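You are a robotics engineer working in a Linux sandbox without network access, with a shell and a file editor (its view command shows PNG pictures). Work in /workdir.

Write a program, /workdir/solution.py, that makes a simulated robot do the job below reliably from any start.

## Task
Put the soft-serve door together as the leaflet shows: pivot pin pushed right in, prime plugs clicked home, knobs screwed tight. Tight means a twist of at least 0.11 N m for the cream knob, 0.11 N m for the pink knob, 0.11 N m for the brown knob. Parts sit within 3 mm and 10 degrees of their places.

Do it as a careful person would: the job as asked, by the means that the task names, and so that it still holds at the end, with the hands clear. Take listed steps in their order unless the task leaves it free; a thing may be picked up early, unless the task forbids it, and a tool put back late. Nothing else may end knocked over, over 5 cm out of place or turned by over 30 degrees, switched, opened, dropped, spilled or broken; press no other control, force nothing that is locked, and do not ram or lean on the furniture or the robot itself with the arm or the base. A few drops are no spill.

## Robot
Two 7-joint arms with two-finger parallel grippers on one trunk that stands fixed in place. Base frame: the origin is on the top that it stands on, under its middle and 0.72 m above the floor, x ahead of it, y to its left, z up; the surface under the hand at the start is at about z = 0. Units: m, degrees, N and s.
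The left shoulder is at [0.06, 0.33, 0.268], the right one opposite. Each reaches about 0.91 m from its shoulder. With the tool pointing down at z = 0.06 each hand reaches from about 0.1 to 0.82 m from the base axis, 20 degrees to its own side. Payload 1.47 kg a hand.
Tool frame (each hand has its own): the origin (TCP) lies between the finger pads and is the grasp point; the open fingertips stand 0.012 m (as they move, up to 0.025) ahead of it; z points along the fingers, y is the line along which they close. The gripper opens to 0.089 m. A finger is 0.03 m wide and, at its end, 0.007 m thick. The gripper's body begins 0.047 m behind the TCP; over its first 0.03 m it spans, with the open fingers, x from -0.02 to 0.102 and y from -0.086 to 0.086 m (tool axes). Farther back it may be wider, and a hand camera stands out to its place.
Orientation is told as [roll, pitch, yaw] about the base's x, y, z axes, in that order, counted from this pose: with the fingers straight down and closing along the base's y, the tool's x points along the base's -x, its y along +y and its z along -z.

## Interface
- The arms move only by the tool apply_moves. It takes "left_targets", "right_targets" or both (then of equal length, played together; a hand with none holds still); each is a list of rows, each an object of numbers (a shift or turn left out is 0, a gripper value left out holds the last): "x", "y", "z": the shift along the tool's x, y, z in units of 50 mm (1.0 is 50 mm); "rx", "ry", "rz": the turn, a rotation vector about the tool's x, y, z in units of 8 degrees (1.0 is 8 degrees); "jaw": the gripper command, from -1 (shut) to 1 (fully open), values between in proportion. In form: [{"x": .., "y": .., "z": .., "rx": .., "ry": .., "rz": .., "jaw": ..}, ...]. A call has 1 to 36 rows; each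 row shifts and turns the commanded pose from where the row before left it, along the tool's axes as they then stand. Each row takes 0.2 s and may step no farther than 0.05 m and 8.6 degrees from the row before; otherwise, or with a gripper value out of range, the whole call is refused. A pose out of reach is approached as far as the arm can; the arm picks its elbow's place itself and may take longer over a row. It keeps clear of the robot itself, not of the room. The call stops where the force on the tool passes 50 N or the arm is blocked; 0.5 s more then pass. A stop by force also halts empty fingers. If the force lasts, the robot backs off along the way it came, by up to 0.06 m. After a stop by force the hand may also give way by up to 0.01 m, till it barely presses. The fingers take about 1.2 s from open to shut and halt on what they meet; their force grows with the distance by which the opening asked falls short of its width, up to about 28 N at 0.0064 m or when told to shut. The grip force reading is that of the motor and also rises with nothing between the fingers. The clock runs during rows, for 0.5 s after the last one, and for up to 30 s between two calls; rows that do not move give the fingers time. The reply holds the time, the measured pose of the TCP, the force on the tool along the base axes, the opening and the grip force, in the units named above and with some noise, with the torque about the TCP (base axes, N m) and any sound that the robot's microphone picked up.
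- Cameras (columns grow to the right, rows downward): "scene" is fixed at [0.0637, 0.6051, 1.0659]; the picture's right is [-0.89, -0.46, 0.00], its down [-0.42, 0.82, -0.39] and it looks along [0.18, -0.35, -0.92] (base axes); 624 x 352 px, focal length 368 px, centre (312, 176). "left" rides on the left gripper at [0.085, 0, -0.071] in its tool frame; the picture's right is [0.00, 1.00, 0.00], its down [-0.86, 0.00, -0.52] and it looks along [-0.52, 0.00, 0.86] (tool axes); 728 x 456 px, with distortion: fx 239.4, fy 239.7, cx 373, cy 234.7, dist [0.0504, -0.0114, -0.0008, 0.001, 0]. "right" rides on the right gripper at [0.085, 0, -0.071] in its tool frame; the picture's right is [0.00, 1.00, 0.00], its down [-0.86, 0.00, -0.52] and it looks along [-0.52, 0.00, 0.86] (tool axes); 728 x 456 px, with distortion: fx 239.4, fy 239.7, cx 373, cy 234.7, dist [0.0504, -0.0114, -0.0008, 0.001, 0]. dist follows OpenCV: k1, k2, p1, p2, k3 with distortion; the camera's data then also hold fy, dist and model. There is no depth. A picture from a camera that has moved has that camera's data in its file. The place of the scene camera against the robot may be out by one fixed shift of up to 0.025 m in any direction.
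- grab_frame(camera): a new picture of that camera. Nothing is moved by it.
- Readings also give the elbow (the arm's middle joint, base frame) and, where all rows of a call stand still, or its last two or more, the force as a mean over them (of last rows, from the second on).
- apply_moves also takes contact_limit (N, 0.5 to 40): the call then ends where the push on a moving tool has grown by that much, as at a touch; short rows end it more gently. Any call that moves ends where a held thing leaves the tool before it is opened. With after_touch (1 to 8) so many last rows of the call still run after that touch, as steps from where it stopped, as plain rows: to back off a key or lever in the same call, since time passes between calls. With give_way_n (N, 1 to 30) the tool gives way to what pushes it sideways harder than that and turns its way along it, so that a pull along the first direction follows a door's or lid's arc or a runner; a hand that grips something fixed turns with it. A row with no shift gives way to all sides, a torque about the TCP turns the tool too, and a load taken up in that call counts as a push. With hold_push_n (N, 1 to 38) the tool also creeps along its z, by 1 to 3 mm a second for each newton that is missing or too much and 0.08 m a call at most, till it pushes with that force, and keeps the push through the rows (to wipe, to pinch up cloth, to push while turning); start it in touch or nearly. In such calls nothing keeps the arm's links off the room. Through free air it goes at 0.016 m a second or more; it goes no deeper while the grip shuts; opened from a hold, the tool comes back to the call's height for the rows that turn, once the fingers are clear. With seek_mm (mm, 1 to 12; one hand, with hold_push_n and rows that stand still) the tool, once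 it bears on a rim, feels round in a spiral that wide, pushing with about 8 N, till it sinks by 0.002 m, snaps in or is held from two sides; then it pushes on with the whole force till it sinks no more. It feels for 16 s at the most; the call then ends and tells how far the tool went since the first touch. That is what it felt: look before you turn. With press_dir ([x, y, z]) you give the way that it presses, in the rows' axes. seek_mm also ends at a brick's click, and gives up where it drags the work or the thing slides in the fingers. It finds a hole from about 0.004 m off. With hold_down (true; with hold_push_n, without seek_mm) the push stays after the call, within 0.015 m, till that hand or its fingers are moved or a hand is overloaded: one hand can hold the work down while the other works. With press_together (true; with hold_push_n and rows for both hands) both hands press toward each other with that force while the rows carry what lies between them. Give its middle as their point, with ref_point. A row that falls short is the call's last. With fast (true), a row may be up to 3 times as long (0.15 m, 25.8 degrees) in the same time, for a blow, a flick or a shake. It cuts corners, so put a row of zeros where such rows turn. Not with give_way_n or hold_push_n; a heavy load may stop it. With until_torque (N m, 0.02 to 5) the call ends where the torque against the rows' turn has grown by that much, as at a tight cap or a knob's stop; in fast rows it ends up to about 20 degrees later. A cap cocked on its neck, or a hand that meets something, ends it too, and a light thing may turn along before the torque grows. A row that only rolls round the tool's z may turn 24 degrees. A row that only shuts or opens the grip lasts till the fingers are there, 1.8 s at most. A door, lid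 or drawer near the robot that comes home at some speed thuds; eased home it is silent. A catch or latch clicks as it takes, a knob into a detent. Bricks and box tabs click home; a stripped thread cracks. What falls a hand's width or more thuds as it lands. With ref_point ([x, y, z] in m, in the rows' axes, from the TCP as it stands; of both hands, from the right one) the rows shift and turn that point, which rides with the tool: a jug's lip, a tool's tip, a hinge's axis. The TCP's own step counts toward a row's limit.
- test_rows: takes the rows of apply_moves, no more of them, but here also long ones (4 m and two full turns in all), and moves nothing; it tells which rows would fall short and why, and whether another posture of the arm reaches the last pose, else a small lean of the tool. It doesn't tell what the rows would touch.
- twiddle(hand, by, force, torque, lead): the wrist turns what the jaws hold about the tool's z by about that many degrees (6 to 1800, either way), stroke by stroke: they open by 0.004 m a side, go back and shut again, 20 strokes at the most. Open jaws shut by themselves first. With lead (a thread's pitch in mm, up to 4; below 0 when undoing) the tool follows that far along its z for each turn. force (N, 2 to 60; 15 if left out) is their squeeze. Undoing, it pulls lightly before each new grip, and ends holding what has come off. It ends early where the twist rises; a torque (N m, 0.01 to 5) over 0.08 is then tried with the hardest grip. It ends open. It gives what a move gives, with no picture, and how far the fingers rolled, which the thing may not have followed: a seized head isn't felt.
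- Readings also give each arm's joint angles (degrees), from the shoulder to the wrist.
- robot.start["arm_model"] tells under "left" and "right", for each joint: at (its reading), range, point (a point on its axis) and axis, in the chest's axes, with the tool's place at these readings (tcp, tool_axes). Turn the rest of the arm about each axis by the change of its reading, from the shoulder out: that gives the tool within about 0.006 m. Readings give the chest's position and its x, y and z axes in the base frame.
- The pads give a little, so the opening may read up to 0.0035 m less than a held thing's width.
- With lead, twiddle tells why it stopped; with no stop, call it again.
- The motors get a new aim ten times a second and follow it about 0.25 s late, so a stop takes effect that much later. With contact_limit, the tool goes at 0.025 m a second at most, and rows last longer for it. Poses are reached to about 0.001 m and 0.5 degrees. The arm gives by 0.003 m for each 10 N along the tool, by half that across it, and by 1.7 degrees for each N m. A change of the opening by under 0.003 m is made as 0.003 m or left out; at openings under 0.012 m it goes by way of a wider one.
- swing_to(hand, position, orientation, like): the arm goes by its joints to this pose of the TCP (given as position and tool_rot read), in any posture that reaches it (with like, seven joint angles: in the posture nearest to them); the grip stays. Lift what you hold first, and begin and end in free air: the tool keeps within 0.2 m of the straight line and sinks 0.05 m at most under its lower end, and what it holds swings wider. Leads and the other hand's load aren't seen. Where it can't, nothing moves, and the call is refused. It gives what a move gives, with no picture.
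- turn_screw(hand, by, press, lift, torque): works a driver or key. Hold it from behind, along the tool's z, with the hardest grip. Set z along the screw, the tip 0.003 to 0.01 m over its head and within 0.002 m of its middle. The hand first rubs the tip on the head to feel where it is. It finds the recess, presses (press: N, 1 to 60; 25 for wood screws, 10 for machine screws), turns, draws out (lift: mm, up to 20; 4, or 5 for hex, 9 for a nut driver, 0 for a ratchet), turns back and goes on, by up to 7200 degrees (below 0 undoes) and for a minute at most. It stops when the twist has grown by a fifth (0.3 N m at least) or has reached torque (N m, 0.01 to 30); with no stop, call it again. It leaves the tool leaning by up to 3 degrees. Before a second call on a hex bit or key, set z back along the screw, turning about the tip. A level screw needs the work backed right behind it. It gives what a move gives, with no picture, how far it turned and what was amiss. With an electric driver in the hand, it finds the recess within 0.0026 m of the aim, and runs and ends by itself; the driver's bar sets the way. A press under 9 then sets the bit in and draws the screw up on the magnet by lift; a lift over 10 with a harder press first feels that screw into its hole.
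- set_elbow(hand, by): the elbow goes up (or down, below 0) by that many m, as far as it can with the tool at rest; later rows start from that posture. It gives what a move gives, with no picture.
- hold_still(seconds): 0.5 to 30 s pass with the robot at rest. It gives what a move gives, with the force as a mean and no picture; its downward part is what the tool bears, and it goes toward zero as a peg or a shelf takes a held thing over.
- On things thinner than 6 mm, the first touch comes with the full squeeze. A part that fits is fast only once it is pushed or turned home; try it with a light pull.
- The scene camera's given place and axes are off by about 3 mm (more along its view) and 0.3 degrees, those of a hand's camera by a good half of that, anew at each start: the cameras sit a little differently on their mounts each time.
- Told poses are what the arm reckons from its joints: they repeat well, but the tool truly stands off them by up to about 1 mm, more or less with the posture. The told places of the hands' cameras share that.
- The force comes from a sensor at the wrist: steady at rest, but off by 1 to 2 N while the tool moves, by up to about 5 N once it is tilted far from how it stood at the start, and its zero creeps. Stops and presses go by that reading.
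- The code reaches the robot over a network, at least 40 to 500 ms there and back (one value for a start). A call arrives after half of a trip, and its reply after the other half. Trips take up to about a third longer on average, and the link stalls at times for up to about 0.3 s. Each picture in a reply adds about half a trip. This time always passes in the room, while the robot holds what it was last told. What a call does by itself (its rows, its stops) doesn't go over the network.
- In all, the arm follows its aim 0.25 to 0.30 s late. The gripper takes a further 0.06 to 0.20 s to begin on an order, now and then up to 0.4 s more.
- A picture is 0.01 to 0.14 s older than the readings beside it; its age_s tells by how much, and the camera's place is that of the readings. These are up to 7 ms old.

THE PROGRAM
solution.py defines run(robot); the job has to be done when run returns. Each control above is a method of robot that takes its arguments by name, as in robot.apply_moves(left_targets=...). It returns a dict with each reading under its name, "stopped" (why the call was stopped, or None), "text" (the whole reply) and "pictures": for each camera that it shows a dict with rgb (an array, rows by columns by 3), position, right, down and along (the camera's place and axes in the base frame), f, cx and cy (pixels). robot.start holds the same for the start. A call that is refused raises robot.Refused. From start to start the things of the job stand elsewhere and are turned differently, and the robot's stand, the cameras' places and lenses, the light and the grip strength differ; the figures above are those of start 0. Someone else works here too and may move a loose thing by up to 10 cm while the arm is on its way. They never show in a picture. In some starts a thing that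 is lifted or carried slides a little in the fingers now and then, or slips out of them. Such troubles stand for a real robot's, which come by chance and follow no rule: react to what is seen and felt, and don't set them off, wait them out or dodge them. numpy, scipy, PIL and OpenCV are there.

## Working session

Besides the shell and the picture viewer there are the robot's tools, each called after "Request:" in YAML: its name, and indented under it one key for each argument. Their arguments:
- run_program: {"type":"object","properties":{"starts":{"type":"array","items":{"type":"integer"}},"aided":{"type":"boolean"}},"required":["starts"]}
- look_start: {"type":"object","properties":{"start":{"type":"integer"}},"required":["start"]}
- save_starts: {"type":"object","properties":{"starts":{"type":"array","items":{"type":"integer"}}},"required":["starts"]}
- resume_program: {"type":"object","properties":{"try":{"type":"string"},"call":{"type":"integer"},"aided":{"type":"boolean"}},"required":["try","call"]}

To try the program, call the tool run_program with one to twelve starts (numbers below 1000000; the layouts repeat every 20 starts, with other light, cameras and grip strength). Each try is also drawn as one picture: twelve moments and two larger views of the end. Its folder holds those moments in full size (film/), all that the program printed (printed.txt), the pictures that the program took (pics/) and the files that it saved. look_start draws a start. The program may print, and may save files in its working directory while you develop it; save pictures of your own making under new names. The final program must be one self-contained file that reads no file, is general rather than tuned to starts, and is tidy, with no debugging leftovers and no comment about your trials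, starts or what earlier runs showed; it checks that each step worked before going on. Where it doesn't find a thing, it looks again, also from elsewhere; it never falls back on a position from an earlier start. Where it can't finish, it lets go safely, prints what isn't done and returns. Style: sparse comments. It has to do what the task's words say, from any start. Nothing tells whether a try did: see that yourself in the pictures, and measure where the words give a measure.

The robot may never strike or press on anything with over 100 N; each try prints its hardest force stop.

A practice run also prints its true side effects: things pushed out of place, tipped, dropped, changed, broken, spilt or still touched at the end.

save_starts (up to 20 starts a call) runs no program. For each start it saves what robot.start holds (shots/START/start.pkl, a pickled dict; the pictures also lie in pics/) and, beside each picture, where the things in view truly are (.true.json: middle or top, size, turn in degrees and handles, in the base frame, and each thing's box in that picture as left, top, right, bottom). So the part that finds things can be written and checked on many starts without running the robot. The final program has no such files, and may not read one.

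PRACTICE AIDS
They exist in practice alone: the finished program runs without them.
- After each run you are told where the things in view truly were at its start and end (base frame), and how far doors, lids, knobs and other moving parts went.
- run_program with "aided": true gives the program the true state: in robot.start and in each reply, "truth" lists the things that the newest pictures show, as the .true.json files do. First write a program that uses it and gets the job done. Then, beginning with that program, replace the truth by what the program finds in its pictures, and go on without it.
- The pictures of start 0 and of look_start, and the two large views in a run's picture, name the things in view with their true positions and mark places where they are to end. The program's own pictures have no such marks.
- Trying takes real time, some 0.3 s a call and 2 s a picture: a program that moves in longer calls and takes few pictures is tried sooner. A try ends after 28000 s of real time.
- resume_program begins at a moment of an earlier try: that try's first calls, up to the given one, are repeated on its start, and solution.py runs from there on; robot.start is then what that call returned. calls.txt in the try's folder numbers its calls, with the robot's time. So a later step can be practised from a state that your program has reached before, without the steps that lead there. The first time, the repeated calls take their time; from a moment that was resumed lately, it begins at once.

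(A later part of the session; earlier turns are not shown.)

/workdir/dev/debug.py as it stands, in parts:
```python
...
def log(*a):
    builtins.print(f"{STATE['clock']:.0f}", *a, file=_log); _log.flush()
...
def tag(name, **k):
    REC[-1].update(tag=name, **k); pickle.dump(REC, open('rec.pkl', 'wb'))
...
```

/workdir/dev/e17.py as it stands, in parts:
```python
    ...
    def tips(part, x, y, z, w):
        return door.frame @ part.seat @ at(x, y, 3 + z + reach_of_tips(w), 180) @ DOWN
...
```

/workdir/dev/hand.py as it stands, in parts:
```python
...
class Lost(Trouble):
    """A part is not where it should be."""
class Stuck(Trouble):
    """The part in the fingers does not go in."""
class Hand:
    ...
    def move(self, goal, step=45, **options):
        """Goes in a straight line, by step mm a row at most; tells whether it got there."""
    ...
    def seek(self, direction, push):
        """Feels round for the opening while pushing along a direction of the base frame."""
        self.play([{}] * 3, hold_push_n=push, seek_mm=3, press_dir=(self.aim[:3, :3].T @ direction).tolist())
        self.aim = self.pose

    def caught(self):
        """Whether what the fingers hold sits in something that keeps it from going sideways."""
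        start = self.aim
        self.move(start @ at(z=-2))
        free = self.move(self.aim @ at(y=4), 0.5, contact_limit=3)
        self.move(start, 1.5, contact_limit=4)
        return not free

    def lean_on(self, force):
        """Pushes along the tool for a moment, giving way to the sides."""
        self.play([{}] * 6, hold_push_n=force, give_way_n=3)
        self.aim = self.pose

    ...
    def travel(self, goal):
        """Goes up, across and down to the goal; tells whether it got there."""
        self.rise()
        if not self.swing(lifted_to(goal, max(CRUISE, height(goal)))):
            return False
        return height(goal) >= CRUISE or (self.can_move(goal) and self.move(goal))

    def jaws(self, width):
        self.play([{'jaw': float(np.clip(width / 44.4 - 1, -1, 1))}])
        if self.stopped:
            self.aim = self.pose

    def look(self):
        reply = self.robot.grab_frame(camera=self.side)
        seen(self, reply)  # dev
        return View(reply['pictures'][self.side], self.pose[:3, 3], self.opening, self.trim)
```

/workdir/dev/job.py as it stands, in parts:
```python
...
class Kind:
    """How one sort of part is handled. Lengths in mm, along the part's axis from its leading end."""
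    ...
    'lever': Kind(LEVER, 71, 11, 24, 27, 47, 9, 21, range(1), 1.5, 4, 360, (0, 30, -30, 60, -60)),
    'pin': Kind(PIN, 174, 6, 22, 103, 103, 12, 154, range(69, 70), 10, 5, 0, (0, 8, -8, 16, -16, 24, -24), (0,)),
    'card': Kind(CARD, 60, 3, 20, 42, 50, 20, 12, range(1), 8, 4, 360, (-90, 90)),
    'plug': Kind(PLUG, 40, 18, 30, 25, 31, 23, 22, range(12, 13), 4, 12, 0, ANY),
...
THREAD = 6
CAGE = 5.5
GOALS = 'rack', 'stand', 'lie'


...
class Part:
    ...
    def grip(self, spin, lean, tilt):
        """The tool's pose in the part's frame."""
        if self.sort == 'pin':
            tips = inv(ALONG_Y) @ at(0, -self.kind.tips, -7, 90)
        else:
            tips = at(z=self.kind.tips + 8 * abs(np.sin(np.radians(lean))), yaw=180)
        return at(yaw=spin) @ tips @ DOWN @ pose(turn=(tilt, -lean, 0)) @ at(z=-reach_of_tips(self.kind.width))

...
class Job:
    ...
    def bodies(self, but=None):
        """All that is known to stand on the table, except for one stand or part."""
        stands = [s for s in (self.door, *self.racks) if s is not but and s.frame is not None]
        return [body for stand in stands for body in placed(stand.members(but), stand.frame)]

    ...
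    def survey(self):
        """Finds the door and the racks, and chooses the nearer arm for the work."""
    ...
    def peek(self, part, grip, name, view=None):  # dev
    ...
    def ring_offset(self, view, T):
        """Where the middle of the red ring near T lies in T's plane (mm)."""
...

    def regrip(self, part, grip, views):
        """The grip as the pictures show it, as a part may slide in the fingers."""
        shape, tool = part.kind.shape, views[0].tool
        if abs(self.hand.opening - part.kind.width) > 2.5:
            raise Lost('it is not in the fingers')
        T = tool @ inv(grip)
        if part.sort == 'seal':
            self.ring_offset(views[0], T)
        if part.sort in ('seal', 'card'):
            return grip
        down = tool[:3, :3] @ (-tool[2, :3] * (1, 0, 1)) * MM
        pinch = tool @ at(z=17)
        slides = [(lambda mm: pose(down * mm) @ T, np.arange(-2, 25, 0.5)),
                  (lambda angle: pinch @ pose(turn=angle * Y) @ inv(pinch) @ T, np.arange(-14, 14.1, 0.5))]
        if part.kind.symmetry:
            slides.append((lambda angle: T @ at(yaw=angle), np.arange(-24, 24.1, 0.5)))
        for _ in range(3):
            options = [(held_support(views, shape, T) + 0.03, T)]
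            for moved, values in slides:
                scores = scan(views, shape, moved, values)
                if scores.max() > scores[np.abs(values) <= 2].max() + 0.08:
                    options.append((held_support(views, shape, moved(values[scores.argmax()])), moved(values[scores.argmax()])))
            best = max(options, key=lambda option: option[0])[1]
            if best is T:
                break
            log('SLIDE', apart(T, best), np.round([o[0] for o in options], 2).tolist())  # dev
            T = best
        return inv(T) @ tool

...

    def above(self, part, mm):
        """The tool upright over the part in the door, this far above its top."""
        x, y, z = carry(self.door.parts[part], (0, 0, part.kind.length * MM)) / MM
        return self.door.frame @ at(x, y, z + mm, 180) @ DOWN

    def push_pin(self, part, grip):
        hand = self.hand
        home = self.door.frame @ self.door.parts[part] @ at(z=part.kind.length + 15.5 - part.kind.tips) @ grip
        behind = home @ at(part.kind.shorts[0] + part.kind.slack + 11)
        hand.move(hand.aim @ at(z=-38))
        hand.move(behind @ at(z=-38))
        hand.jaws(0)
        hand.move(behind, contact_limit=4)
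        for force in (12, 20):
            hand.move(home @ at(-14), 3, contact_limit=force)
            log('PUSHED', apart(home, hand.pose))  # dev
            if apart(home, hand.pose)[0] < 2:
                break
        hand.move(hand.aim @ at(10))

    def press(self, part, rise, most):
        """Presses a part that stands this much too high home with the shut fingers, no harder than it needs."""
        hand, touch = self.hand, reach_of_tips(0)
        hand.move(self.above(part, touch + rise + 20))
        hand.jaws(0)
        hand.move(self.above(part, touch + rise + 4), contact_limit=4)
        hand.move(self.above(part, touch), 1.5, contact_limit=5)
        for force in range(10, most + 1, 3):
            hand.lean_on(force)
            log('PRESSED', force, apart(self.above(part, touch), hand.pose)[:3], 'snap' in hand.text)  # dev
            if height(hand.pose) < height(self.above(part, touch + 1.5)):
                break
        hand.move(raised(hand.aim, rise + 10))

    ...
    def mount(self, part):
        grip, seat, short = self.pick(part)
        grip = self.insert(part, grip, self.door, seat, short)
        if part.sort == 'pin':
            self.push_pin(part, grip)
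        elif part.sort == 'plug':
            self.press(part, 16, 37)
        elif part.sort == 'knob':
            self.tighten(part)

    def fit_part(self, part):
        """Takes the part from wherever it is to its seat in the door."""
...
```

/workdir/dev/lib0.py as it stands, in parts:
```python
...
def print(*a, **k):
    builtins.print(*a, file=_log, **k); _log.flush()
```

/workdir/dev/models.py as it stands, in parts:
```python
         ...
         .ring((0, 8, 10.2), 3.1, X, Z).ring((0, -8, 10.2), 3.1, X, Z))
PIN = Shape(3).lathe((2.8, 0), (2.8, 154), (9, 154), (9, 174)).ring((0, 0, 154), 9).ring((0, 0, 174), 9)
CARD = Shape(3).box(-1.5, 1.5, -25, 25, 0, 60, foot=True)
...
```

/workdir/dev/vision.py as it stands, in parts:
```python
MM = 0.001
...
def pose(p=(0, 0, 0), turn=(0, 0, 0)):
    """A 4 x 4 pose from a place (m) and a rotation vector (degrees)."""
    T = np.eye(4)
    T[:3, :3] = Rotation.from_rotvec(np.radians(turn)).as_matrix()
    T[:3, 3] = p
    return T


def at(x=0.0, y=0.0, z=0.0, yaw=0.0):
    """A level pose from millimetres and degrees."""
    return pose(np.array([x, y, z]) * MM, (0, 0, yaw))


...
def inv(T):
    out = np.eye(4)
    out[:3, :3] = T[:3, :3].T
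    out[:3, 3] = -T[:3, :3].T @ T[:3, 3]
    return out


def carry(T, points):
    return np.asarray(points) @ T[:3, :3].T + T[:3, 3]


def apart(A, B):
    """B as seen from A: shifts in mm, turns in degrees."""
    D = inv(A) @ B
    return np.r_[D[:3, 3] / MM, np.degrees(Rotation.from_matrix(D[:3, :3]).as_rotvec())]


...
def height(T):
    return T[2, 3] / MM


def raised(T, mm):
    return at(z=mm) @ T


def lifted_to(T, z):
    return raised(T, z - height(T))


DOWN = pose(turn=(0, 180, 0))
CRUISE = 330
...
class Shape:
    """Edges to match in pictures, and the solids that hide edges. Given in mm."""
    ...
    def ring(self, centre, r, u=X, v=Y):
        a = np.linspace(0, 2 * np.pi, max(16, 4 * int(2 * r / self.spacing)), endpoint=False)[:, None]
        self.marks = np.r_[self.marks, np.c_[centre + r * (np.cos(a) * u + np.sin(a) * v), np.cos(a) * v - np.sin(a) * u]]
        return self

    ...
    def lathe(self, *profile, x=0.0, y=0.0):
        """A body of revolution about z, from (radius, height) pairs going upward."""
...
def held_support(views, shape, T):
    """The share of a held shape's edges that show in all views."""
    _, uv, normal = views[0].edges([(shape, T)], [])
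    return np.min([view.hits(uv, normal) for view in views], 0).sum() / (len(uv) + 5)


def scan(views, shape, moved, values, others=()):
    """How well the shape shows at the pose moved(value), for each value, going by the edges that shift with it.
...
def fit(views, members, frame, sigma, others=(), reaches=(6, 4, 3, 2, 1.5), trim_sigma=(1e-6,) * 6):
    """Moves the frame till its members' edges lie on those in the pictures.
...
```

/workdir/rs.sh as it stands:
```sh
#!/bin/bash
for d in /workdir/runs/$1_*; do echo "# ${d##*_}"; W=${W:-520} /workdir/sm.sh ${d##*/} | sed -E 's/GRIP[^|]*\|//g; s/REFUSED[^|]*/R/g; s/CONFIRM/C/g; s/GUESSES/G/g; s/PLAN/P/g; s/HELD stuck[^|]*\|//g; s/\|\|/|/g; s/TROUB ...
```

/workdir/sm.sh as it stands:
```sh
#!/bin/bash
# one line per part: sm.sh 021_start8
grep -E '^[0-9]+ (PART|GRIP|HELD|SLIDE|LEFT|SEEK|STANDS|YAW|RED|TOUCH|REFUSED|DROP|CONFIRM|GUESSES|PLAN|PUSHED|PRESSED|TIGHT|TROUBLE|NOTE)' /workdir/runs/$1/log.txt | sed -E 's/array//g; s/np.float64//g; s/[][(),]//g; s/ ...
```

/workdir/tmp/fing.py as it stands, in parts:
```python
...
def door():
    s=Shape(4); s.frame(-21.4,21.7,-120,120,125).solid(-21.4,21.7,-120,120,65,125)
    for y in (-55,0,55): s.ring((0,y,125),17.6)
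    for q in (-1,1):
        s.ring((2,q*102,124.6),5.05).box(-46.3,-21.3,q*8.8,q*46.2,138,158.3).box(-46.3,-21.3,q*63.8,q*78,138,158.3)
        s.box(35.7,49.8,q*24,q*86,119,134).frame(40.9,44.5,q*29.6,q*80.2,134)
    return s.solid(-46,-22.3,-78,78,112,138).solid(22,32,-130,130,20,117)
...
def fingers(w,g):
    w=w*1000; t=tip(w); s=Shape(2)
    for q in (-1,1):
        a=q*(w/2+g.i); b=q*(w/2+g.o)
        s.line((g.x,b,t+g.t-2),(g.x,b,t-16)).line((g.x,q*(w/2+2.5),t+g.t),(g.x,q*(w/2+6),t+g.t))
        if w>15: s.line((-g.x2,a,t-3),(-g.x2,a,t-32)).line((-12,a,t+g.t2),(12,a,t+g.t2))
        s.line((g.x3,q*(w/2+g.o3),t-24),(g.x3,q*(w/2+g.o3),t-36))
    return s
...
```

```bash
cd /workdir
cp dev/job.py dev/job_v3.py; python3 - <<'E'
s=open('dev/job.py').read()
def rep(a,b,n=1):
    global s
    assert s.count(a)==n,(a,s.count(a)); s=s.replace(a,b)
rep("range(69, 70), 10, 5, 0,","range(69, 70), 45, 5, 0,")
rep("Kind(CARD, 60, 3, 20, 42, 50, 20, 12, range(1), 8, 4,","Kind(CARD, 60, 3, 20, 27, 50, 20, 12, range(1), 6, 4,")
rep("at(0, -self.kind.tips, -7, 90)","at(0, -self.kind.tips, -12, 90)")
a=s.index("    def regrip("); b=s.index("    def above(")
s=s[:a]+'''    def regrip(self, part, grip, views, doubtful):
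        """The grip as the pictures show it, as a part may slide in the fingers."""
        shape, tool = part.kind.shape, views[0].tool
        if abs(self.hand.opening - part.kind.width) > 2.5:
            raise Lost('it is not in the fingers')
        T = tool @ inv(grip)
        if part.sort == 'seal':
            self.ring_offset(views[0], T)
        if part.sort in ('seal', 'card'):
            return grip
        down = tool[:3, :3] @ (-tool[2, :3] * (1, 0, 1)) * MM
        pinch = tool @ at(z=17)
        slides = [(lambda mm: pose(down * mm) @ T, np.arange(-2, 25, 0.5))]
        if part.sort == 'pin':
            slides = [(lambda mm: T @ at(z=mm), np.arange(-20, 20.1, 0.5))]
        elif doubtful:
            slides.append((lambda angle: pinch @ pose(turn=angle * Y) @ inv(pinch) @ T, np.arange(-14, 14.1, 0.5)))
        if part.kind.symmetry:
            slides.append((lambda angle: T @ at(yaw=angle), np.arange(-24, 24.1, 0.5)))
        for _ in range(3):
            options = [(held_support(views, shape, T) + 0.03, T)]
            for moved, values in slides:
                scores = scan(views, shape, moved, values)
                if scores.max() > scores[np.abs(values) <= 2].max() + 0.08:
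                    options.append((held_support(views, shape, moved(values[scores.argmax()])), moved(values[scores.argmax()])))
            best = max(options, key=lambda option: option[0])[1]
            if best is T:
                break
            log('SLIDE', apart(T, best), np.round([o[0] for o in options], 2).tolist())  # dev
            T = best
        return inv(T) @ tool

    def gauge(self, part, grip, spot):
        """The grip as it shows when the part is lowered till it touches a flat spot: a card slides, the pin tips."""
        hand, level = self.hand, spot @ grip
        hand.move(raised(level, 30), contact_limit=4)
        missed = hand.move(raised(level, -3 if part.sort == 'card' else -22), 1.5, contact_limit=2)
        early = 0 if missed else height(hand.pose) - height(level)
        log('GAUGE', round(early, 1), missed)  # dev
        hand.move(raised(hand.aim, 10))
        if part.sort == 'card':
            return at(z=early) @ grip
        pinch = grip @ at(z=13)
        return pinch @ pose(turn=-np.degrees(early * MM / pinch[2, 3]) * Y) @ inv(pinch) @ grip

    def insert(self, part, grip, stand, place, short):
        """Carries the part to a place on a stand, sets it in and lets go."""
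        hand, kind, frame = self.hand, part.kind, stand.frame
        axis, depth, slack = Z, kind.sunk, 12 if part.sort == 'pin' else 4
        if stand is self.door:
            axis, depth, slack = (frame @ place)[:3, 2], kind.entry, kind.slack

        def out(mm):
            return pose(axis * mm * MM) @ frame @ place

        def left():
            return (hand.pose - out(short) @ grip)[:3, 3] @ axis / MM

        for attempt in range(4):
            aside = lifted_to(at(30) @ out(depth + 10) @ grip, CRUISE)
            if not (hand.move(aside) if attempt else hand.travel(aside)):
                break
            views = [hand.look()]
            tag('cruise', part=part.name)  # dev
            if not hand.move(raised(out(depth + 10) @ grip, 40)):
                break
            views.insert(0, hand.look())
            self.peek(part, grip, 'high', views[0])  # dev
            grip = self.regrip(part, grip, views, attempt > 0)
            if attempt and part.sort == 'card':
                grip = self.gauge(part, grip, out(depth) @ at(5))
            if attempt and part.sort == 'pin' and stand is self.door:
                grip = self.gauge(part, grip, raised(out(depth - 7), LUG))
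                hand.move(hand.aim @ at(20))
            self.held = part, grip
            hand.move(out(depth + 10) @ grip, contact_limit=4)
            view = hand.look()
            self.peek(part, grip, 'low', view)  # dev
            others = self.bodies() + [(kind.shape, view.tool @ inv(grip))]
            frame = fit([view], [(stand.shape, np.eye(4))], stand.frame, (0.7, 0.7, 0.2, 0.02, 0.02, 0.2), others, (3, 2, 1.5))[0]
            hand.move(out(depth + 6) @ grip, contact_limit=4)
            hand.move(out(short or -3) @ grip, 2, contact_limit=kind.push)
            before = np.inf
            log('LEFT', round(left(), 1))  # dev
            while slack < left() < before - 1 and (attempt or part.sort not in ('seal', 'pin')):
                before = left()
                hand.seek(-axis, kind.push)
                log('SEEK', round(left(), 1))  # dev
            if left() <= slack:
                if part.sort == 'card':
                    hand.move(raised(hand.aim, 0.7))
                    hand.jaws(CAGE)
                hand.jaws(kind.spread - 2)
                stand.parts[part], self.held = place, None
                return
            self.peek(part, grip, 'stuck')  # dev
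            hand.move(pose(axis * (depth + 10 - short - left()) * MM) @ hand.aim, contact_limit=15)
            hand.move(raised(hand.aim, 30))
        raise Stuck('it does not go in')

'''+s[b:]
a=s.index("    def push_pin("); b=s.index("    def press(")
s=s[:a]+'''    def push_pin(self, part, out):
        """Pushes the pin, which stands out by this much at most, home with the edge of the shut fingers."""
        hand = self.hand
        x, y, z = carry(part.seat, (0, 0, (part.kind.length + 15.5) * MM)) / MM
        home = self.door.frame @ at(x, y, z + 17, 90) @ DOWN
        hand.move(lifted_to(hand.aim, height(home) + 40))
        hand.move(home @ at(out + 12, 0, -40))
        hand.jaws(0)
        hand.move(home @ at(out + 12), contact_limit=4)
        for force in (12, 20):
            hand.move(home @ at(-14), 3, contact_limit=force)
            log('PUSHED', apart(home, hand.pose))  # dev
            if apart(home, hand.pose)[0] < 2:
                break
        hand.move(hand.aim @ at(10))

'''+s[b:]
rep("""        grip = self.insert(part, grip, self.door, seat, short)
        if part.sort == 'pin':
            self.push_pin(part, grip)
""","""        self.insert(part, grip, self.door, seat, short)
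        if part.sort == 'pin':
            self.push_pin(part, short + part.kind.slack)
""")
rep("CAGE = 5.5\n","CAGE = 5.5\nLUG = 13.4\n")
open('dev/job.py','w').write(s)
s=open('dev/hand.py').read()
a=s.index("    def caught("); b=s.index("    def lean_on(")
open('dev/hand.py','w').write(s[:a]+s[b:])
s=open('dev/models.py').read()
rep("PIN = Shape(3).lathe((2.8, 0), (2.8, 154), (9, 154), (9, 174)).ring((0, 0, 154), 9).ring((0, 0, 174), 9)","PIN = Shape(3).lathe((2.8, 0), (2.8, 154.5), (8.7, 154.5), (8.7, 173.5)).ring((0, 0, 155.3), 8.7).ring((0, 0, 174), 7.8)")
open('dev/models.py','w').write(s)
E
cat >> dev/debug.py <<'E'
def inject(job, rng, which=lambda part: True):
    take, done = job.take, set()
    def bad(part, T):
        hand = job.hand
        if part in done or not which(part) or part.sort == 'seal': return take(part, T)
        done.add(part); grip = inv(T) @ hand.pose; pinch = hand.aim @ at(z=13); s = rng.choice((-1, 1))
        if part.sort == 'pin':
            d = rng.uniform(0, 4), rng.uniform(2, 7) * rng.choice((-1, 1, 1)), rng.choice((0, 0, rng.uniform(-5, 14)))
            goal = pinch @ at(d[2], 0, -d[0]) @ pose(turn=d[1] * Y) @ inv(pinch) @ hand.aim
        elif part.sort in ('lever', 'valve') and rng.uniform() < 0.6:
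            d = s * rng.uniform(4, 10); goal = T @ at(yaw=d) @ inv(T) @ hand.aim
        else:
            d = rng.uniform(0.2, 1) * dict(liner=4, valve=9, lever=18, card=22, plug=9, knob=12)[part.sort]
            goal = raised(hand.aim, d)
        log('NOTE inject', np.round(d, 1))
        hand.move(goal, contact_limit=4)
        take(part, T); job.held = part, grip
        return grip
    job.take = bad
E
cat > dev/e26.py <<'E'


def run(robot):
    job = Job(robot)
    job.survey()
    inject(job, np.random.default_rng(int(abs(job.racks[0].frame[0, 3]) * 1e6)))
    for part in job.todo[:17]:
        log('PART', part.name)
        try: job.fit_part(part)
        except Trouble as t:
            log('TROUBLE', t); job.hand.look(); tag('trouble'); return
E
sed -i 's/|PUSHED|/|GAUGE|PUSHED|/' sm.sh
./mk.sh head.py debug.py vision.py models.py search.py hand.py job.py e26.py; python3 -c "import ast;ast.parse(open('solution.py').read())"
```

```text
(no output)
```

Request:
run_program:
  starts: [60,65,74,68]
  aided: true

```text
start 60: the program ran to its end; ended at 846 s after 621 calls; force stops 0; side effects: none; picture: runs/047_start60/film.png
truly, at the start (base frame, m): spout seal middle [0.327, 0.568, 0.021], turned -91.0 degrees; spout liner middle [0.169, 0.601, 0.052], turned -69.0 degrees; draw valve middle [0.117, 0.581, 0.048], turned -69.0 degrees; draw lever middle [0.22, 0.016, 0.042], turned -111.0 degrees; spout seal middle [0.326, 0.513, 0.021], turned -91.0 degrees; spout liner middle [0.189, 0.55, 0.052], turned -69.0 degrees; draw valve middle [0.137, 0.53, 0.048], turned -69.0 degrees; draw lever middle [0.2, -0.035, 0.042], turned -111.0 degrees; spout seal middle [0.325, 0.458, 0.021], turned -91.0 degrees; spout liner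 middle [0.208, 0.499, 0.052], turned -69.0 degrees; draw valve middle [0.157, 0.479, 0.048], turned -69.0 degrees; draw lever middle [0.181, -0.087, 0.042], turned -111.0 degrees; pivot pin middle [0.302, -0.077, 0.032], turned -7.0 degrees; chocolate card middle [0.149, 0.027, 0.045], turned -111.0 degrees; cream knob middle [0.251, -0.055, 0.039], turned -111.0 degrees; pink knob middle [0.232, -0.106, 0.039], turned -111.0 degrees
truly, at the end (base frame, m): spout seal middle [0.236, 0.305, 0.124], turned -89.0 degrees; spout liner middle [0.236, 0.305, 0.091], turned -89.0 degrees; draw valve middle [0.236, 0.305, 0.122], turned -89.0 degrees; draw lever middle [0.218, 0.306, 0.173], turned -90.0 degrees; spout seal middle [0.236, 0.25, 0.124], turned -90.0 degrees; spout liner middle [0.236, 0.25, 0.091], turned -90.0 degrees; draw valve middle [0.235, 0.25, 0.122], turned -91.0 degrees; draw lever middle [0.218, 0.251, 0.173], turned -90.0 degrees; spout seal middle [0.235, 0.194, 0.124], turned -87.0 degrees; spout liner middle [0.236, 0.195, 0.091], turned -89.0 degrees; draw valve middle [0.236, 0.195, 0.122], turned -88.0 degrees; draw lever middle [0.219, 0.195, 0.173], turned -90.0 degrees; pivot pin middle [0.203, 0.237, 0.147], turned 0.0 degrees; vanilla card middle [0.279, 0.305, 0.152], turned -90.0 degrees; chocolate card middle [0.278, 0.195, 0.152], turned -90.0 degrees; cream knob middle [0.251, -0.055, 0.039], turned -111.0 degrees

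start 65: the program ran to its end; ended at 820 s after 612 calls; force stops 0; side effects: none; picture: runs/047_start65/film.png
truly, at the start (base frame, m): spout seal middle [0.384, 0.039, 0.021], turned -109.0 degrees; spout liner middle [0.215, 0.117, 0.052], turned -88.0 degrees; draw valve middle [0.16, 0.115, 0.048], turned -88.0 degrees; draw lever middle [0.192, -0.467, 0.042], turned -98.0 degrees; spout seal middle [0.366, -0.013, 0.021], turned -109.0 degrees; spout liner middle [0.217, 0.062, 0.052], turned -88.0 degrees; draw valve middle [0.162, 0.06, 0.048], turned -88.0 degrees; draw lever middle [0.184, -0.522, 0.042], turned -98.0 degrees; spout seal middle [0.348, -0.064, 0.021], turned -109.0 degrees; spout liner middle [0.219, 0.007, 0.052], turned -88.0 degrees; draw valve middle [0.164, 0.005, 0.048], turned -88.0 degrees; draw lever middle [0.176, -0.576, 0.042], turned -98.0 degrees; pivot pin middle [0.292, -0.541, 0.032], turned 5.0 degrees; vanilla card middle [0.108, -0.551, 0.045], turned -98.0 degrees; chocolate card middle [0.12, -0.472, 0.045], turned -98.0 degrees; cream knob middle [0.238, -0.53, 0.039], turned -98.0 degrees
truly, at the end (base frame, m): spout seal middle [0.235, -0.195, 0.124], turned -84.0 degrees; spout liner middle [0.235, -0.195, 0.091], turned -89.0 degrees; draw valve middle [0.236, -0.195, 0.122], turned -91.0 degrees; draw lever middle [0.219, -0.196, 0.173], turned -90.0 degrees; spout seal middle [0.236, -0.251, 0.124], turned -93.0 degrees; spout liner middle [0.236, -0.25, 0.091], turned -90.0 degrees; draw valve middle [0.236, -0.25, 0.122], turned -88.0 degrees; draw lever middle [0.218, -0.25, 0.173], turned -91.0 degrees; spout seal middle [0.235, -0.306, 0.124], turned -90.0 degrees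; spout liner middle [0.235, -0.306, 0.091], turned -90.0 degrees; draw valve middle [0.236, -0.306, 0.122], turned -89.0 degrees; draw lever middle [0.218, -0.306, 0.173], turned -90.0 degrees; pivot pin middle [0.203, -0.263, 0.147], turned 180.0 degrees; vanilla card middle [0.278, -0.195, 0.152], turned -90.0 degrees; chocolate card middle [0.278, -0.306, 0.152], turned -90.0 degrees; cream knob middle [0.238, -0.53, 0.039], turned -98.0 degrees

start 74: the program ran to its end; ended at 947 s after 604 calls; force stops 0; side effects: none; picture: runs/047_start74/film.png
truly, at the start (base frame, m): spout seal middle [0.327, 0.18, 0.021], turned -89.0 degrees; spout liner middle [0.188, 0.196, 0.052], turned -71.0 degrees; draw valve middle [0.136, 0.178, 0.048], turned -71.0 degrees; draw lever middle [0.21, -0.424, 0.042], turned -71.0 degrees; spout seal middle [0.327, 0.125, 0.021], turned -89.0 degrees; spout liner middle [0.206, 0.144, 0.052], turned -71.0 degrees; draw valve middle [0.154, 0.126, 0.048], turned -71.0 degrees; draw lever middle [0.227, -0.476, 0.042], turned -71.0 degrees; spout seal middle [0.328, 0.07, 0.021], turned -89.0 degrees; spout liner middle [0.224, 0.091, 0.052], turned -71.0 degrees; draw valve middle [0.172, 0.074, 0.048], turned -71.0 degrees; draw lever middle [0.245, -0.528, 0.042], turned -71.0 degrees; pivot pin middle [0.332, -0.444, 0.032], turned 33.0 degrees; vanilla card middle [0.173, -0.537, 0.045], turned -71.0 degrees; chocolate card middle [0.148, -0.461, 0.045], turned -71.0 degrees; cream knob middle [0.279, -0.458, 0.039], turned -71.0 degrees
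truly, at the end (base frame, m): spout seal middle [0.236, -0.095, 0.124], turned -89.0 degrees; spout liner middle [0.235, -0.095, 0.091], turned -60.0 degrees; draw valve middle [0.236, -0.095, 0.122], turned -89.0 degrees; draw lever middle [0.218, -0.095, 0.173], turned -90.0 degrees; spout seal middle [0.236, -0.15, 0.124], turned -90.0 degrees; spout liner middle [0.235, -0.149, 0.091], turned -91.0 degrees; draw valve middle [0.236, -0.149, 0.122], turned -90.0 degrees; draw lever middle [0.218, -0.149, 0.173], turned -90.0 degrees; spout seal middle [0.236, -0.205, 0.124], turned -89.0 degrees; spout liner middle [0.235, -0.205, 0.091], turned -90.0 degrees; draw valve middle [0.236, -0.205, 0.122], turned -92.0 degrees; draw lever middle [0.219, -0.205, 0.173], turned -91.0 degrees; pivot pin middle [0.203, -0.163, 0.147], turned 180.0 degrees; vanilla card middle [0.278, -0.095, 0.152], turned -90.0 degrees; chocolate card middle [0.278, -0.206, 0.152], turned -90.0 degrees; cream knob middle [0.279, -0.458, 0.039], turned -71.0 degrees

start 68: the program ran to its end; ended at 1144 s after 684 calls; force stops 0; side effects: none; picture: runs/047_start68/film.png
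truly, at the start (base frame, m): spout seal middle [0.384, 0.522, 0.021], turned -95.0 degrees; spout liner middle [0.125, 0.579, 0.052], turned -89.0 degrees; draw valve middle [0.07, 0.578, 0.048], turned -89.0 degrees; draw lever middle [0.23, -0.028, 0.042], turned -88.0 degrees; spout seal middle [0.379, 0.467, 0.021], turned -95.0 degrees; spout liner middle [0.126, 0.524, 0.052], turned -89.0 degrees; draw valve middle [0.071, 0.523, 0.048], turned -89.0 degrees; draw lever middle [0.233, -0.083, 0.042], turned -88.0 degrees; spout seal middle [0.375, 0.412, 0.021], turned -95.0 degrees; spout liner middle [0.127, 0.469, 0.052], turned -89.0 degrees; draw valve middle [0.072, 0.468, 0.048], turned -89.0 degrees; draw lever middle [0.235, -0.138, 0.042], turned -88.0 degrees; pivot pin middle [0.342, -0.082, 0.032], turned 16.0 degrees; vanilla card middle [0.164, -0.126, 0.045], turned -88.0 degrees; chocolate card middle [0.16, -0.046, 0.045], turned -88.0 degrees; cream knob middle [0.287, -0.081, 0.039], turned -88.0 degrees
truly, at the end (base frame, m): spout liner middle [0.125, 0.579, 0.052], turned -89.0 degrees; draw valve middle [0.07, 0.578, 0.048], turned -89.0 degrees; draw lever middle [0.23, -0.028, 0.042], turned -88.0 degrees; spout liner middle [0.126, 0.524, 0.052], turned -89.0 degrees; draw valve middle [0.071, 0.523, 0.048], turned -89.0 degrees; draw lever middle [0.233, -0.083, 0.042], turned -88.0 degrees; spout liner middle [0.127, 0.469, 0.052], turned -89.0 degrees; draw valve middle [0.072, 0.468, 0.048], turned -89.0 degrees; draw lever middle [0.235, -0.138, 0.042], turned -88.0 degrees; pivot pin middle [0.342, -0.082, 0.032], turned 16.0 degrees; vanilla card middle [0.164, -0.126, 0.045], turned -88.0 degrees; chocolate card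 middle [0.16, -0.046, 0.045], turned -88.0 degrees; cream knob middle [0.287, -0.081, 0.039], turned -88.0 degrees; pink knob middle [0.289, -0.136, 0.039], turned -88.0 degrees; brown knob middle [0.285, -0.026, 0.039], turned -88.0 degrees; prime plug middle [0.02, 0.55, 0.039], turned -89.0 degrees
```

```bash
cd /workdir; for d in runs/047_*; do echo "# $d"; W=2000 ./sm.sh ${d##*/} | tail -n +5 | sed -E 's/GRIP[^|]*\|//g; s/HELD stuck[^|]*\|//g; s/\|H [^|]*//g; s/PRESSED[^|]*False\|//g; s/HELD low/h/g; s/NOTE inject/I/; s/\|\|/|/g; s/SLIDE/SL/g' | sed -E '/pin|card/!s/\|h [^|]*//g; s/\|S [^|]*//g' | cut -c1-330; done
```

```text
# runs/047_start60
l liner:|I 2.1|SL 0 0 -3 0 0 0 0.28 0.41|L -1.0|
m liner:|I 1.2|L 0.3|
r liner:|I 2.7|SL 0 0 -3 0 0 0 0.35 0.55|L 60.2|SEEK -0.1|
l valve:|I -7.5|SL 0 0 0 0 0 4.5 0.57 0.6|L -0.4|YAW 2.4|YAW 0.5|
m valve:|I 7.7|L -0.3|YAW -6.0|YAW -0.8|
r valve:I -7.7|SL 0 0 0 0 0 5.5 0.57 0.62|L -0.2|YAW 1.2|
l lever:|I 16.3|SL 0 0 -17 0 0 0 0.31 0.47|L 2.0|SEEK -2.1|
m lever:|I 5.1|L 20.1|SEEK 13.9|SEEK 3.0|SEEK -0.9|
r lever:|I 5.1|SL 0 0 -3.5 0 0 0 0.4 0.5|L 0.7|
p pin:|I 2.9 4.1 0 |h 0.6 -0.6 2.4 179 94|L 81.7|GAUGE -3.6 False|h 0.5 -0.5 2.8 169 92|L 1.7|PUSHED -1 -0.3 -0.8 -0.1 0.5 -0.1|
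v card:I 13.3|h -0.2 -1 13.6 0 0|L 13.2|SEEK 13.1|GAUGE 13.1 False|h -1 -0.8 -0.4 0 0|L 0.1|
c card:I 19.9|h -0.3 -0.6 20 0 0|L 20.3|SEEK 20.0|GAUGE 20.1 False|h -0.3 -0.7 -0.9 0 0|L 10.6|SEEK -0.3|
l plug:I 7.5|SL 0 0 -6.5 0 0 0 0.29 0.52|L 1.9|PRESSED 19 -1.2 -0.4 0.2 True|
r plug:I 4.6|SL 0 0 -4 0 0 0 0.31 0.49|L 2.2|PRESSED 16 -0.2 1.4 0.2 True|

# runs/047_start65
l liner:|I 2.9|L 63.3|SEEK 55.7|SEEK -1.3|
m liner:|I 3.8|SL 0 0 -4.5 0 0 0 0.42 0.61|L -0.3|
r liner:|I 3.8|L 2.8|
l valve:|I 9.3|SL 0 0 0 0 0 -8 0.7 0.75|L -0.0|YAW -1.6|
m valve:|I -4.4|L -1.0|YAW 2.6|YAW 1.6|
r valve:|I -6.3|L -0.0|YAW 5.6|YAW -0.0|
l lever:I 12.9|SL -0.1 0 -12 0 0 0 0.54 0.59|L 4.0|SEEK -0.1|
m lever:|I 16.3|SL 0 0 -15.5 0 0 0 0.43 0.67|L -0.1|
r lever:|I 8.5|SL 0 0 0 0 0 -8.5 0.4 0.54|L -0.7|
p pin:|I 2 4.2 0 |h 0.5 -0.4 1.3 178 94|L 81.7|GAUGE -4.3 False|h 0.6 -0.1 3 174 92|L 12.5|PUSHED -1 0 0.3 0.1 0.5 0 |
v card:I 17.5|h -0.4 -0.4 17.3 0 0|L 17.9|SEEK 18.4|GAUGE 17.8 False|h -1.1 -0.7 -0.5 0 0|L 0.1|
c card:I 5.4|h 1.9 -0.7 4.5 0 0|L 16.5|SEEK 5.5|
l plug:|I 2.5|L 0.8|PRESSED 16 -0.3 0 -0.2 True|
r plug:|I 6.8|SL 0 0 -7 0 0 0 0.25 0.46|L 2.7|PRESSED 19 -0.2 -0.3 -0.1 True|

# runs/047_start68
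# runs/047_start74
l liner:I 4.0|SL 0 0 -4 0 0 0 0.39 0.53|L 0.3|
m liner:|I 2.9|SL 0 0 -3.5 0 0 0 0.42 0.6|L -0.5|
r liner:|I 2.1|L 2.2|
l valve:REFUSED 143.3 176.8 330 0 -15.9 168.9|REFUSED 141.2 177.2 330 0 -10.9 168.9|REFUSED 136.4 171.3 330 0.1 16 -91.1|REFUSED 145.3 176.4 330 0 -20.9 168.9|REFUSED 139.1 177.6 330 0 -5.9 168.9|REFUSED 136.5 178.1 330 0 0 -161.1|I -7.2|L 0.6|YAW 6.1|YAW 0.1|
m valve:|I 8.8|SL -0.1 0 -9 0 0 0 0.5 0.71|L 0.2|YAW -0.1|
r valve:|I 9.2|SL 0 0 0 0 0 -7.5 0.64 0.69|L -0.0|YAW -1.7|
l lever:I -8.7|SL 0 0 0 0 0 9 0.37 0.48|L -0.4|
m lever:I 17.5|SL -0.1 0 -17.5 0 0 0 0.33 0.57|L 21.0|SEEK -0.2|
r lever:|I 6.4|SL 0 0 0 0 0 -4.5 0.39 0.59|L 0.1|
p pin:I 0.5 -4.7 -1.7|h 0.9 -0.1 2 -79 86|L 81.9|GAUGE 7.7 False|h 1.2 0.1 0.5 -89 90|L 0.2|PUSHED -0.7 1.2 0.1 0 0.6 0.1|
v card:I 5.2|h 0.4 0.1 5.4 0 0|L 5.7|
c card:I 11.0|h 3.4 0.8 11 0 0|L 11.3|SEEK 11.3|GAUGE 11.4 False|h 0.6 0.4 -0.4 0 0|L -0.1|
l plug:I 2.5|L 0.8|PRESSED 19 0.2 -0.1 -0.2 True|
r plug:|I 6.8|SL 0 0 -6 0 0 0 0.37 0.65|L 0.7|PRESSED 16 0.6 -0.7 -0.3 True|
```

```bash
cd /workdir; W=3000 ./sm.sh 047_start68 | cut -c1-1800; sed -n "$(grep -n 'PART left seal' runs/047_start68/log.txt | cut -d: -f1),+34p" runs/047_start68/log.txt | grep -v picture | sed -E 's/q \[[^]]*\]//; s/ +/ /g' | cut -c1-170
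```

```text
l seal:|H -0.2 0.2 -0.3 0 0|RED 311 0.5 -0.4|HELD low 0 0.2 -0.8 0 0|L -0.5|RED 580 -0.4 0.5|
m seal:|NOTE it slipped out of the fingers|CONFIRM 0.09|GUESSES 4.7 0.3|CONFIRM 0.97 378 444 14 178 e 2|PLAN 26 rack 378 435 38 0 2 -88 8 -1.2|PLAN rack 388 467 46 0 0 -5.|RED 65 23.8 -7.9|NOTE it is not to be seen|CONFIRM 0.09|GUESSES 5.3 0.7 0.6|CONFIRM 0.88 380 407 21 24 e 1|PLAN 193 rack 379 403 45 0 9 -95 0 -1.2|PLAN rack 374 468 43 0 -15 -4.|H -1.1 0.8 0.7 128 3|RED 359 0.1 1.4|HELD low -1.4 0.6 0.7 128 3|L 0.3|CONFIRM 0.11|GUESSES 0.6 0.2|CONFIRM 0.5 216 307 135 75 e 23|CONFIRM 0.75 415 437 19 92 e 36|PLAN 167 lie 423 437 38 0 -2 175 -8 -6.5|PLAN lie 489 649 43 0 0 -0.|CONFIRM 0.1|GUESSES 1.7 1.5 1.5|CONFIRM 0.88 483 418 22 84 e 106|PLAN 699 rack 464 418 33 0 -39 0 -8 -4.5|TOUCH 21|PLAN 699 rack 462 418 31 0 -39 0 -10.5 -4.5|PLAN rack 392 497 43 0 45 -33.|RED 0 0 0.|NOTE it is not to be seen|CONFIRM 0.11|GUESSES 0.7 0.5 0.5|CONFIRM 0.0|CONFIRM 0.31|CONFIRM 0.68 507 523 177 118 e 210|PLAN 840 rack 488 525 184 0 -47 -4 -8 -6.5|PLAN rack 389 500 40 0 15 177.|RED 2 -7.1 -22.8|NOTE it is not to be seen|CONFIRM 0.1|GUESSES 1.8 1.7 1.7|CONFIRM 0.83 529 258 66 88 e 245|PLAN 840 rack 509 256 72 0 43 -176 10.5 -6.5|TOUCH 14|PLAN 840 rack 509 256 72 0 -43 4 -10.5 -6.5|TOUCH 11|PLAN 840 rack 510 256 75 0 43 -176 8 -4.5|TOUCH 7|PLAN 840 stand 513 257 72 0 -43 4 -8 -9.|TOUCH 14|PLAN 840 stand 511 256 74 0 -43 4 -8 -6.5|REFUSED 503.5 649.7 330 0 44.9 -0.1|PLAN stand 503 646 33 0 45 -30.|CONFIRM 0.1|GUESSES 1.6 1.5 1.3|CONFIRM 0.79 551 141 70 79 e 353|PLAN 840 rack 532 140 79 0 34 -177 10.5 -6.5|TOUCH 7|PLAN 840 rack 532 140 79 0 -34 3 -10.5 -6.5|TOUCH 3|PLAN 840 rack 533 140 82 0 34 -177 8 -4.5|PLAN rack 378 501 41 0 -45 -4.|RED 0 0 0.|NOTE it is not to be seen|CONFIRM 0.11|GUESSES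 1.6 1.6 1.4|CONFIRM 0.8 555 237 68 88 e 277|PLAN 840 rack 535 235 74 0 43 -176 10.5 -6.5|TROUBLE 

45 PART left seal
45 GRIP [ 0. 0. 0. 16. 0. 8.]
48 swing<travel<approach [387.1 523.7 330.1 -0.1 -0. 175.2] w 88.7 0.0 F [0.1, 0.4, 0.0] 
51 move<travel [387.6 523.8 144.9 -0.1 -0. 175.2] w 88.7 0.1 F [-0.3, 0.1, -0.1] 
52 jaws<approach [387.7 523.8 144.9 -0.1 -0. 175.2] w 41.5 0.1 F [-0.3, -0.1, -0.1] 
52 REFIT [-2.9 -1.9 -0.6 0. -0. 0.1] [0.82, 444.0] [1.0, 76.0] at [384.3 521.4 19. -4.7] (array([384., 522., 21.]), -95.0, 0)
53 move<approach [384.3 521.9 144.7 -0.1 -0. 175.2] w 41.5 0.1 F [-0.4, -0.1, -0.2] 
57 move<approach [384.7 521.8 64.8 -0.1 -0. 175.2] w 41.5 0.1 F [-0.4, 0.6, -0.2] 
57 REFIT [-0. -0.3 -0.2 0. -0. -0. ] [0.67, 425.0] [0.84, 76.0] at [384.3 521.1 18.8 -4.8] (array([384., 522., 21.]), -95.0, 0)
58 move<approach [384.7 521.7 65.1 -0.1 -0. 175.2] w 41.5 0.1 F [-0.1, 0.6, -0.1] 
60 move<approach [384.1 521.2 39.8 -0.1 -0. 175.2] w 41.5 0.0 F [0.0, -0.1, 0.1] 
61 jaws<take [384. 521.2 40.2 -0.1 -0. 175.2] w 19.5 1.7 F [-0.5, -0.3, 1.6] 
62 move<take [384.2 522. 52.6 -0.1 -0. 175.2] w 19.5 2.3 F [-0.1, 0.3, -0.2] 
64 move<rise [383.9 521.2 329.3 -0.1 -0. 175.2] w 19.5 2.3 F [-0.4, -0.1, -0.6] 
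66 swing<travel<insert [265.2 305.3 329.9 -0.4 0.1 179.6] w 19.5 2.4 F [0.0, 0.4, -0.1] 
67 move<insert [235.9 305.2 205.1 -0.3 -0. 179.6] w 19.5 2.3 F [-0.6, 0.2, -0.4] 
67 HELD high [-0.2 0.2 -0.3] 0 0
67 RED 311 [ 0.5 -0.4]
69 move<insert [235.7 305.2 165.6 -0.3 -0. 179.6] w 19.5 2.2 F [-0.4, -0.1, -0.5] 
69 HELD low [-0. 0.2 -0.8] 0 0
70 move<insert [236. 305.1 161.2 -0.3 -0. 179.6] w 19.5 2.0 F [0.1, -0.2, -0.1] 
72 move<insert [236. 305.2 151.1 -0.3 -0. 179.6] w 19.5 2.0 F [-0.2, 0.3, -0.1] 
72 LEFT -0.5
73 jaws<insert [236. 305.2 151.1 -0.3 -0. 179.6] w 40.5 0.0 F [-0.2, 0.2, 0.0] 
74 move<settle [235.6 305.5 200.5 -0.3 0.1 179.6] w 40.5 0.2 F [0.1, 0.0, -0.1] 
75 move<settle [236.3 305. 201.1 -0.3 -0. 179.6] w 40.5 0.0 F [0.0, 0.1, -0.2] 
75 RED 580 [-0.4 0.5]
75 PART middle seal
75 GRIP [ 0. 0. 0. 16. 0. 8.]
```

View /workdir/runs/047_start68/film.png

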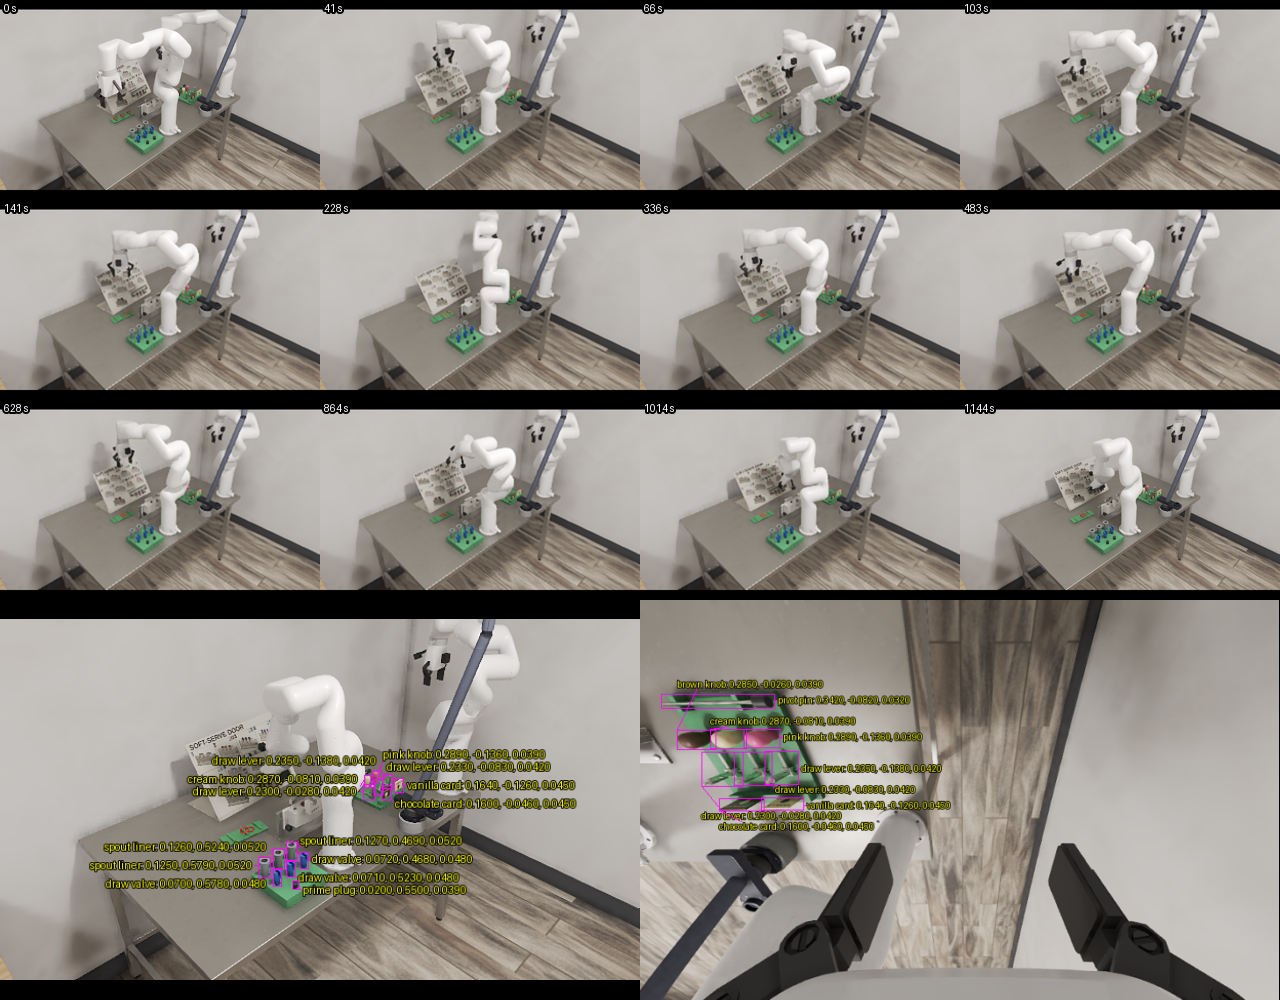

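```bash
cd /workdir
sed -n "$(grep -n 'PART middle seal' runs/047_start68/log.txt | cut -d: -f1),+15p" runs/047_start68/log.txt | grep -v picture | sed -E 's/q \[[^]]*\]//; s/ +/ /g' | cut -c1-170 | tail -7; python3 - <<'E'
import glob,re,numpy as np
rows=[]
for f in sorted(glob.glob('/workdir/runs/0[34]*/log.txt')):
    if re.search('/0(39|41|42|43)_',f): continue
    for b in open(f).read().split(' PART ')[1:]:
        if 'seal' not in b.split('\n')[0]: continue
        L=b.split('\n')
        i=next((i for i,l in enumerate(L) if re.search(r'jaws<(take|pick)',l)),None)
        if i is None: continue
        m=re.search(r'\[(.*?)\] w (\S+) (\S+) F \[(.*?)\]',L[i]); p=np.array(m[1].split(),float)
        g=re.findall(r'GRIP \[(.*?)\]','\n'.join(L[:i]))[-1].split()
        r=re.findall(r'REFIT.* at \[(.*?)\] (.*)','\n'.join(L[:i]))[-1]; a=np.array(r[0].split(),float)
        t=re.search(r'array\(\[(.*?)\]',r[1]); e=(p[:2]-np.array(t[1].split(','),float)[:2]) if t else p[:2]*np.nan
        bad='left the tool' in L[i]+L[i+1] or 'missed it' in b or 'not to be seen' in b
        red=re.search(r'RED (\d+) \[(.*?)\]',b)
        rows.append((bad,f[14:-8],p[2],float(m[2]),float(m[3]),float(m[4].split(',')[2]),a[2],g[:3],e.round(1),red and red[1]+' '+red[2]))
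print(len(rows)); 
for r in rows:
    if r[0]: print(*r)
A=np.array([r[2:7] for r in rows if not r[0] and float(r[7][1])==0 and float(r[7][2])==0]); print(np.percentile(A,[0,5,50,95,100],axis=0))
E
```

```text
82 move<approach [380. 466.9 145.3 0. -0.1 175.1] w 40.5 0.1 F [-0.2, 0.0, -0.2] 
86 move<approach [379.5 467.1 65. 0. -0.1 175.2] w 40.5 0.0 F [-0.5, -0.4, -0.2] 
86 REFIT [ 0.5 -0.2 -0. -0. -0. 0.2] [0.73, 351.0] [0.88, 76.0] at [379.8 466.4 18.9 -4.6] (array([379., 467., 21.]), -95.0, 0)
87 move<approach [380. 466.3 65.2 0. -0.1 175.1] w 40.5 0.0 F [-0.5, -0.3, -0.2] 
88 move<approach [379.7 467. 40.1 0. -0.1 175.2] w 40.5 0.1 F [-0.1, -0.1, -0.1] 
90 jaws<take [379.7 467. 40.2 0. -0.1 175.2] w 19.5 1.8 F [0.2, 0.1, 0.4] 
91 move<take [380.1 467.1 44.8 -0.1 -0.1 175.2] w 19.5 2.0 F [-0.2, 0.2, 0.2] stopped in row 1 (left hand): the held thing left the tool; the commanded pose is now the me
143
True 040_start107 39.7 19.8 1.9 0.0 18.8 ['0.', '0.', '0.'] [nan nan] 489  0.7 -2.2
True 046_start121 41.7 23.1 0.6 0.5 19.2 ['15.', '8.', '-5.'] [2.5 2.6] None
True 047_start68 40.2 19.5 1.8 0.4 18.9 ['0.', '0.', '0.'] [0.7 0. ] 65 23.8 -7.9
[[39.   17.5   1.4  -0.5  17.9 ]
 [39.5  18.07  1.7  -0.1  18.37]
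 [40.1  19.6   2.3   0.7  18.8 ]
 [40.8  20.    3.83  2.2  19.2 ]
 [41.3  20.1   4.5   3.4  19.6 ]]
```

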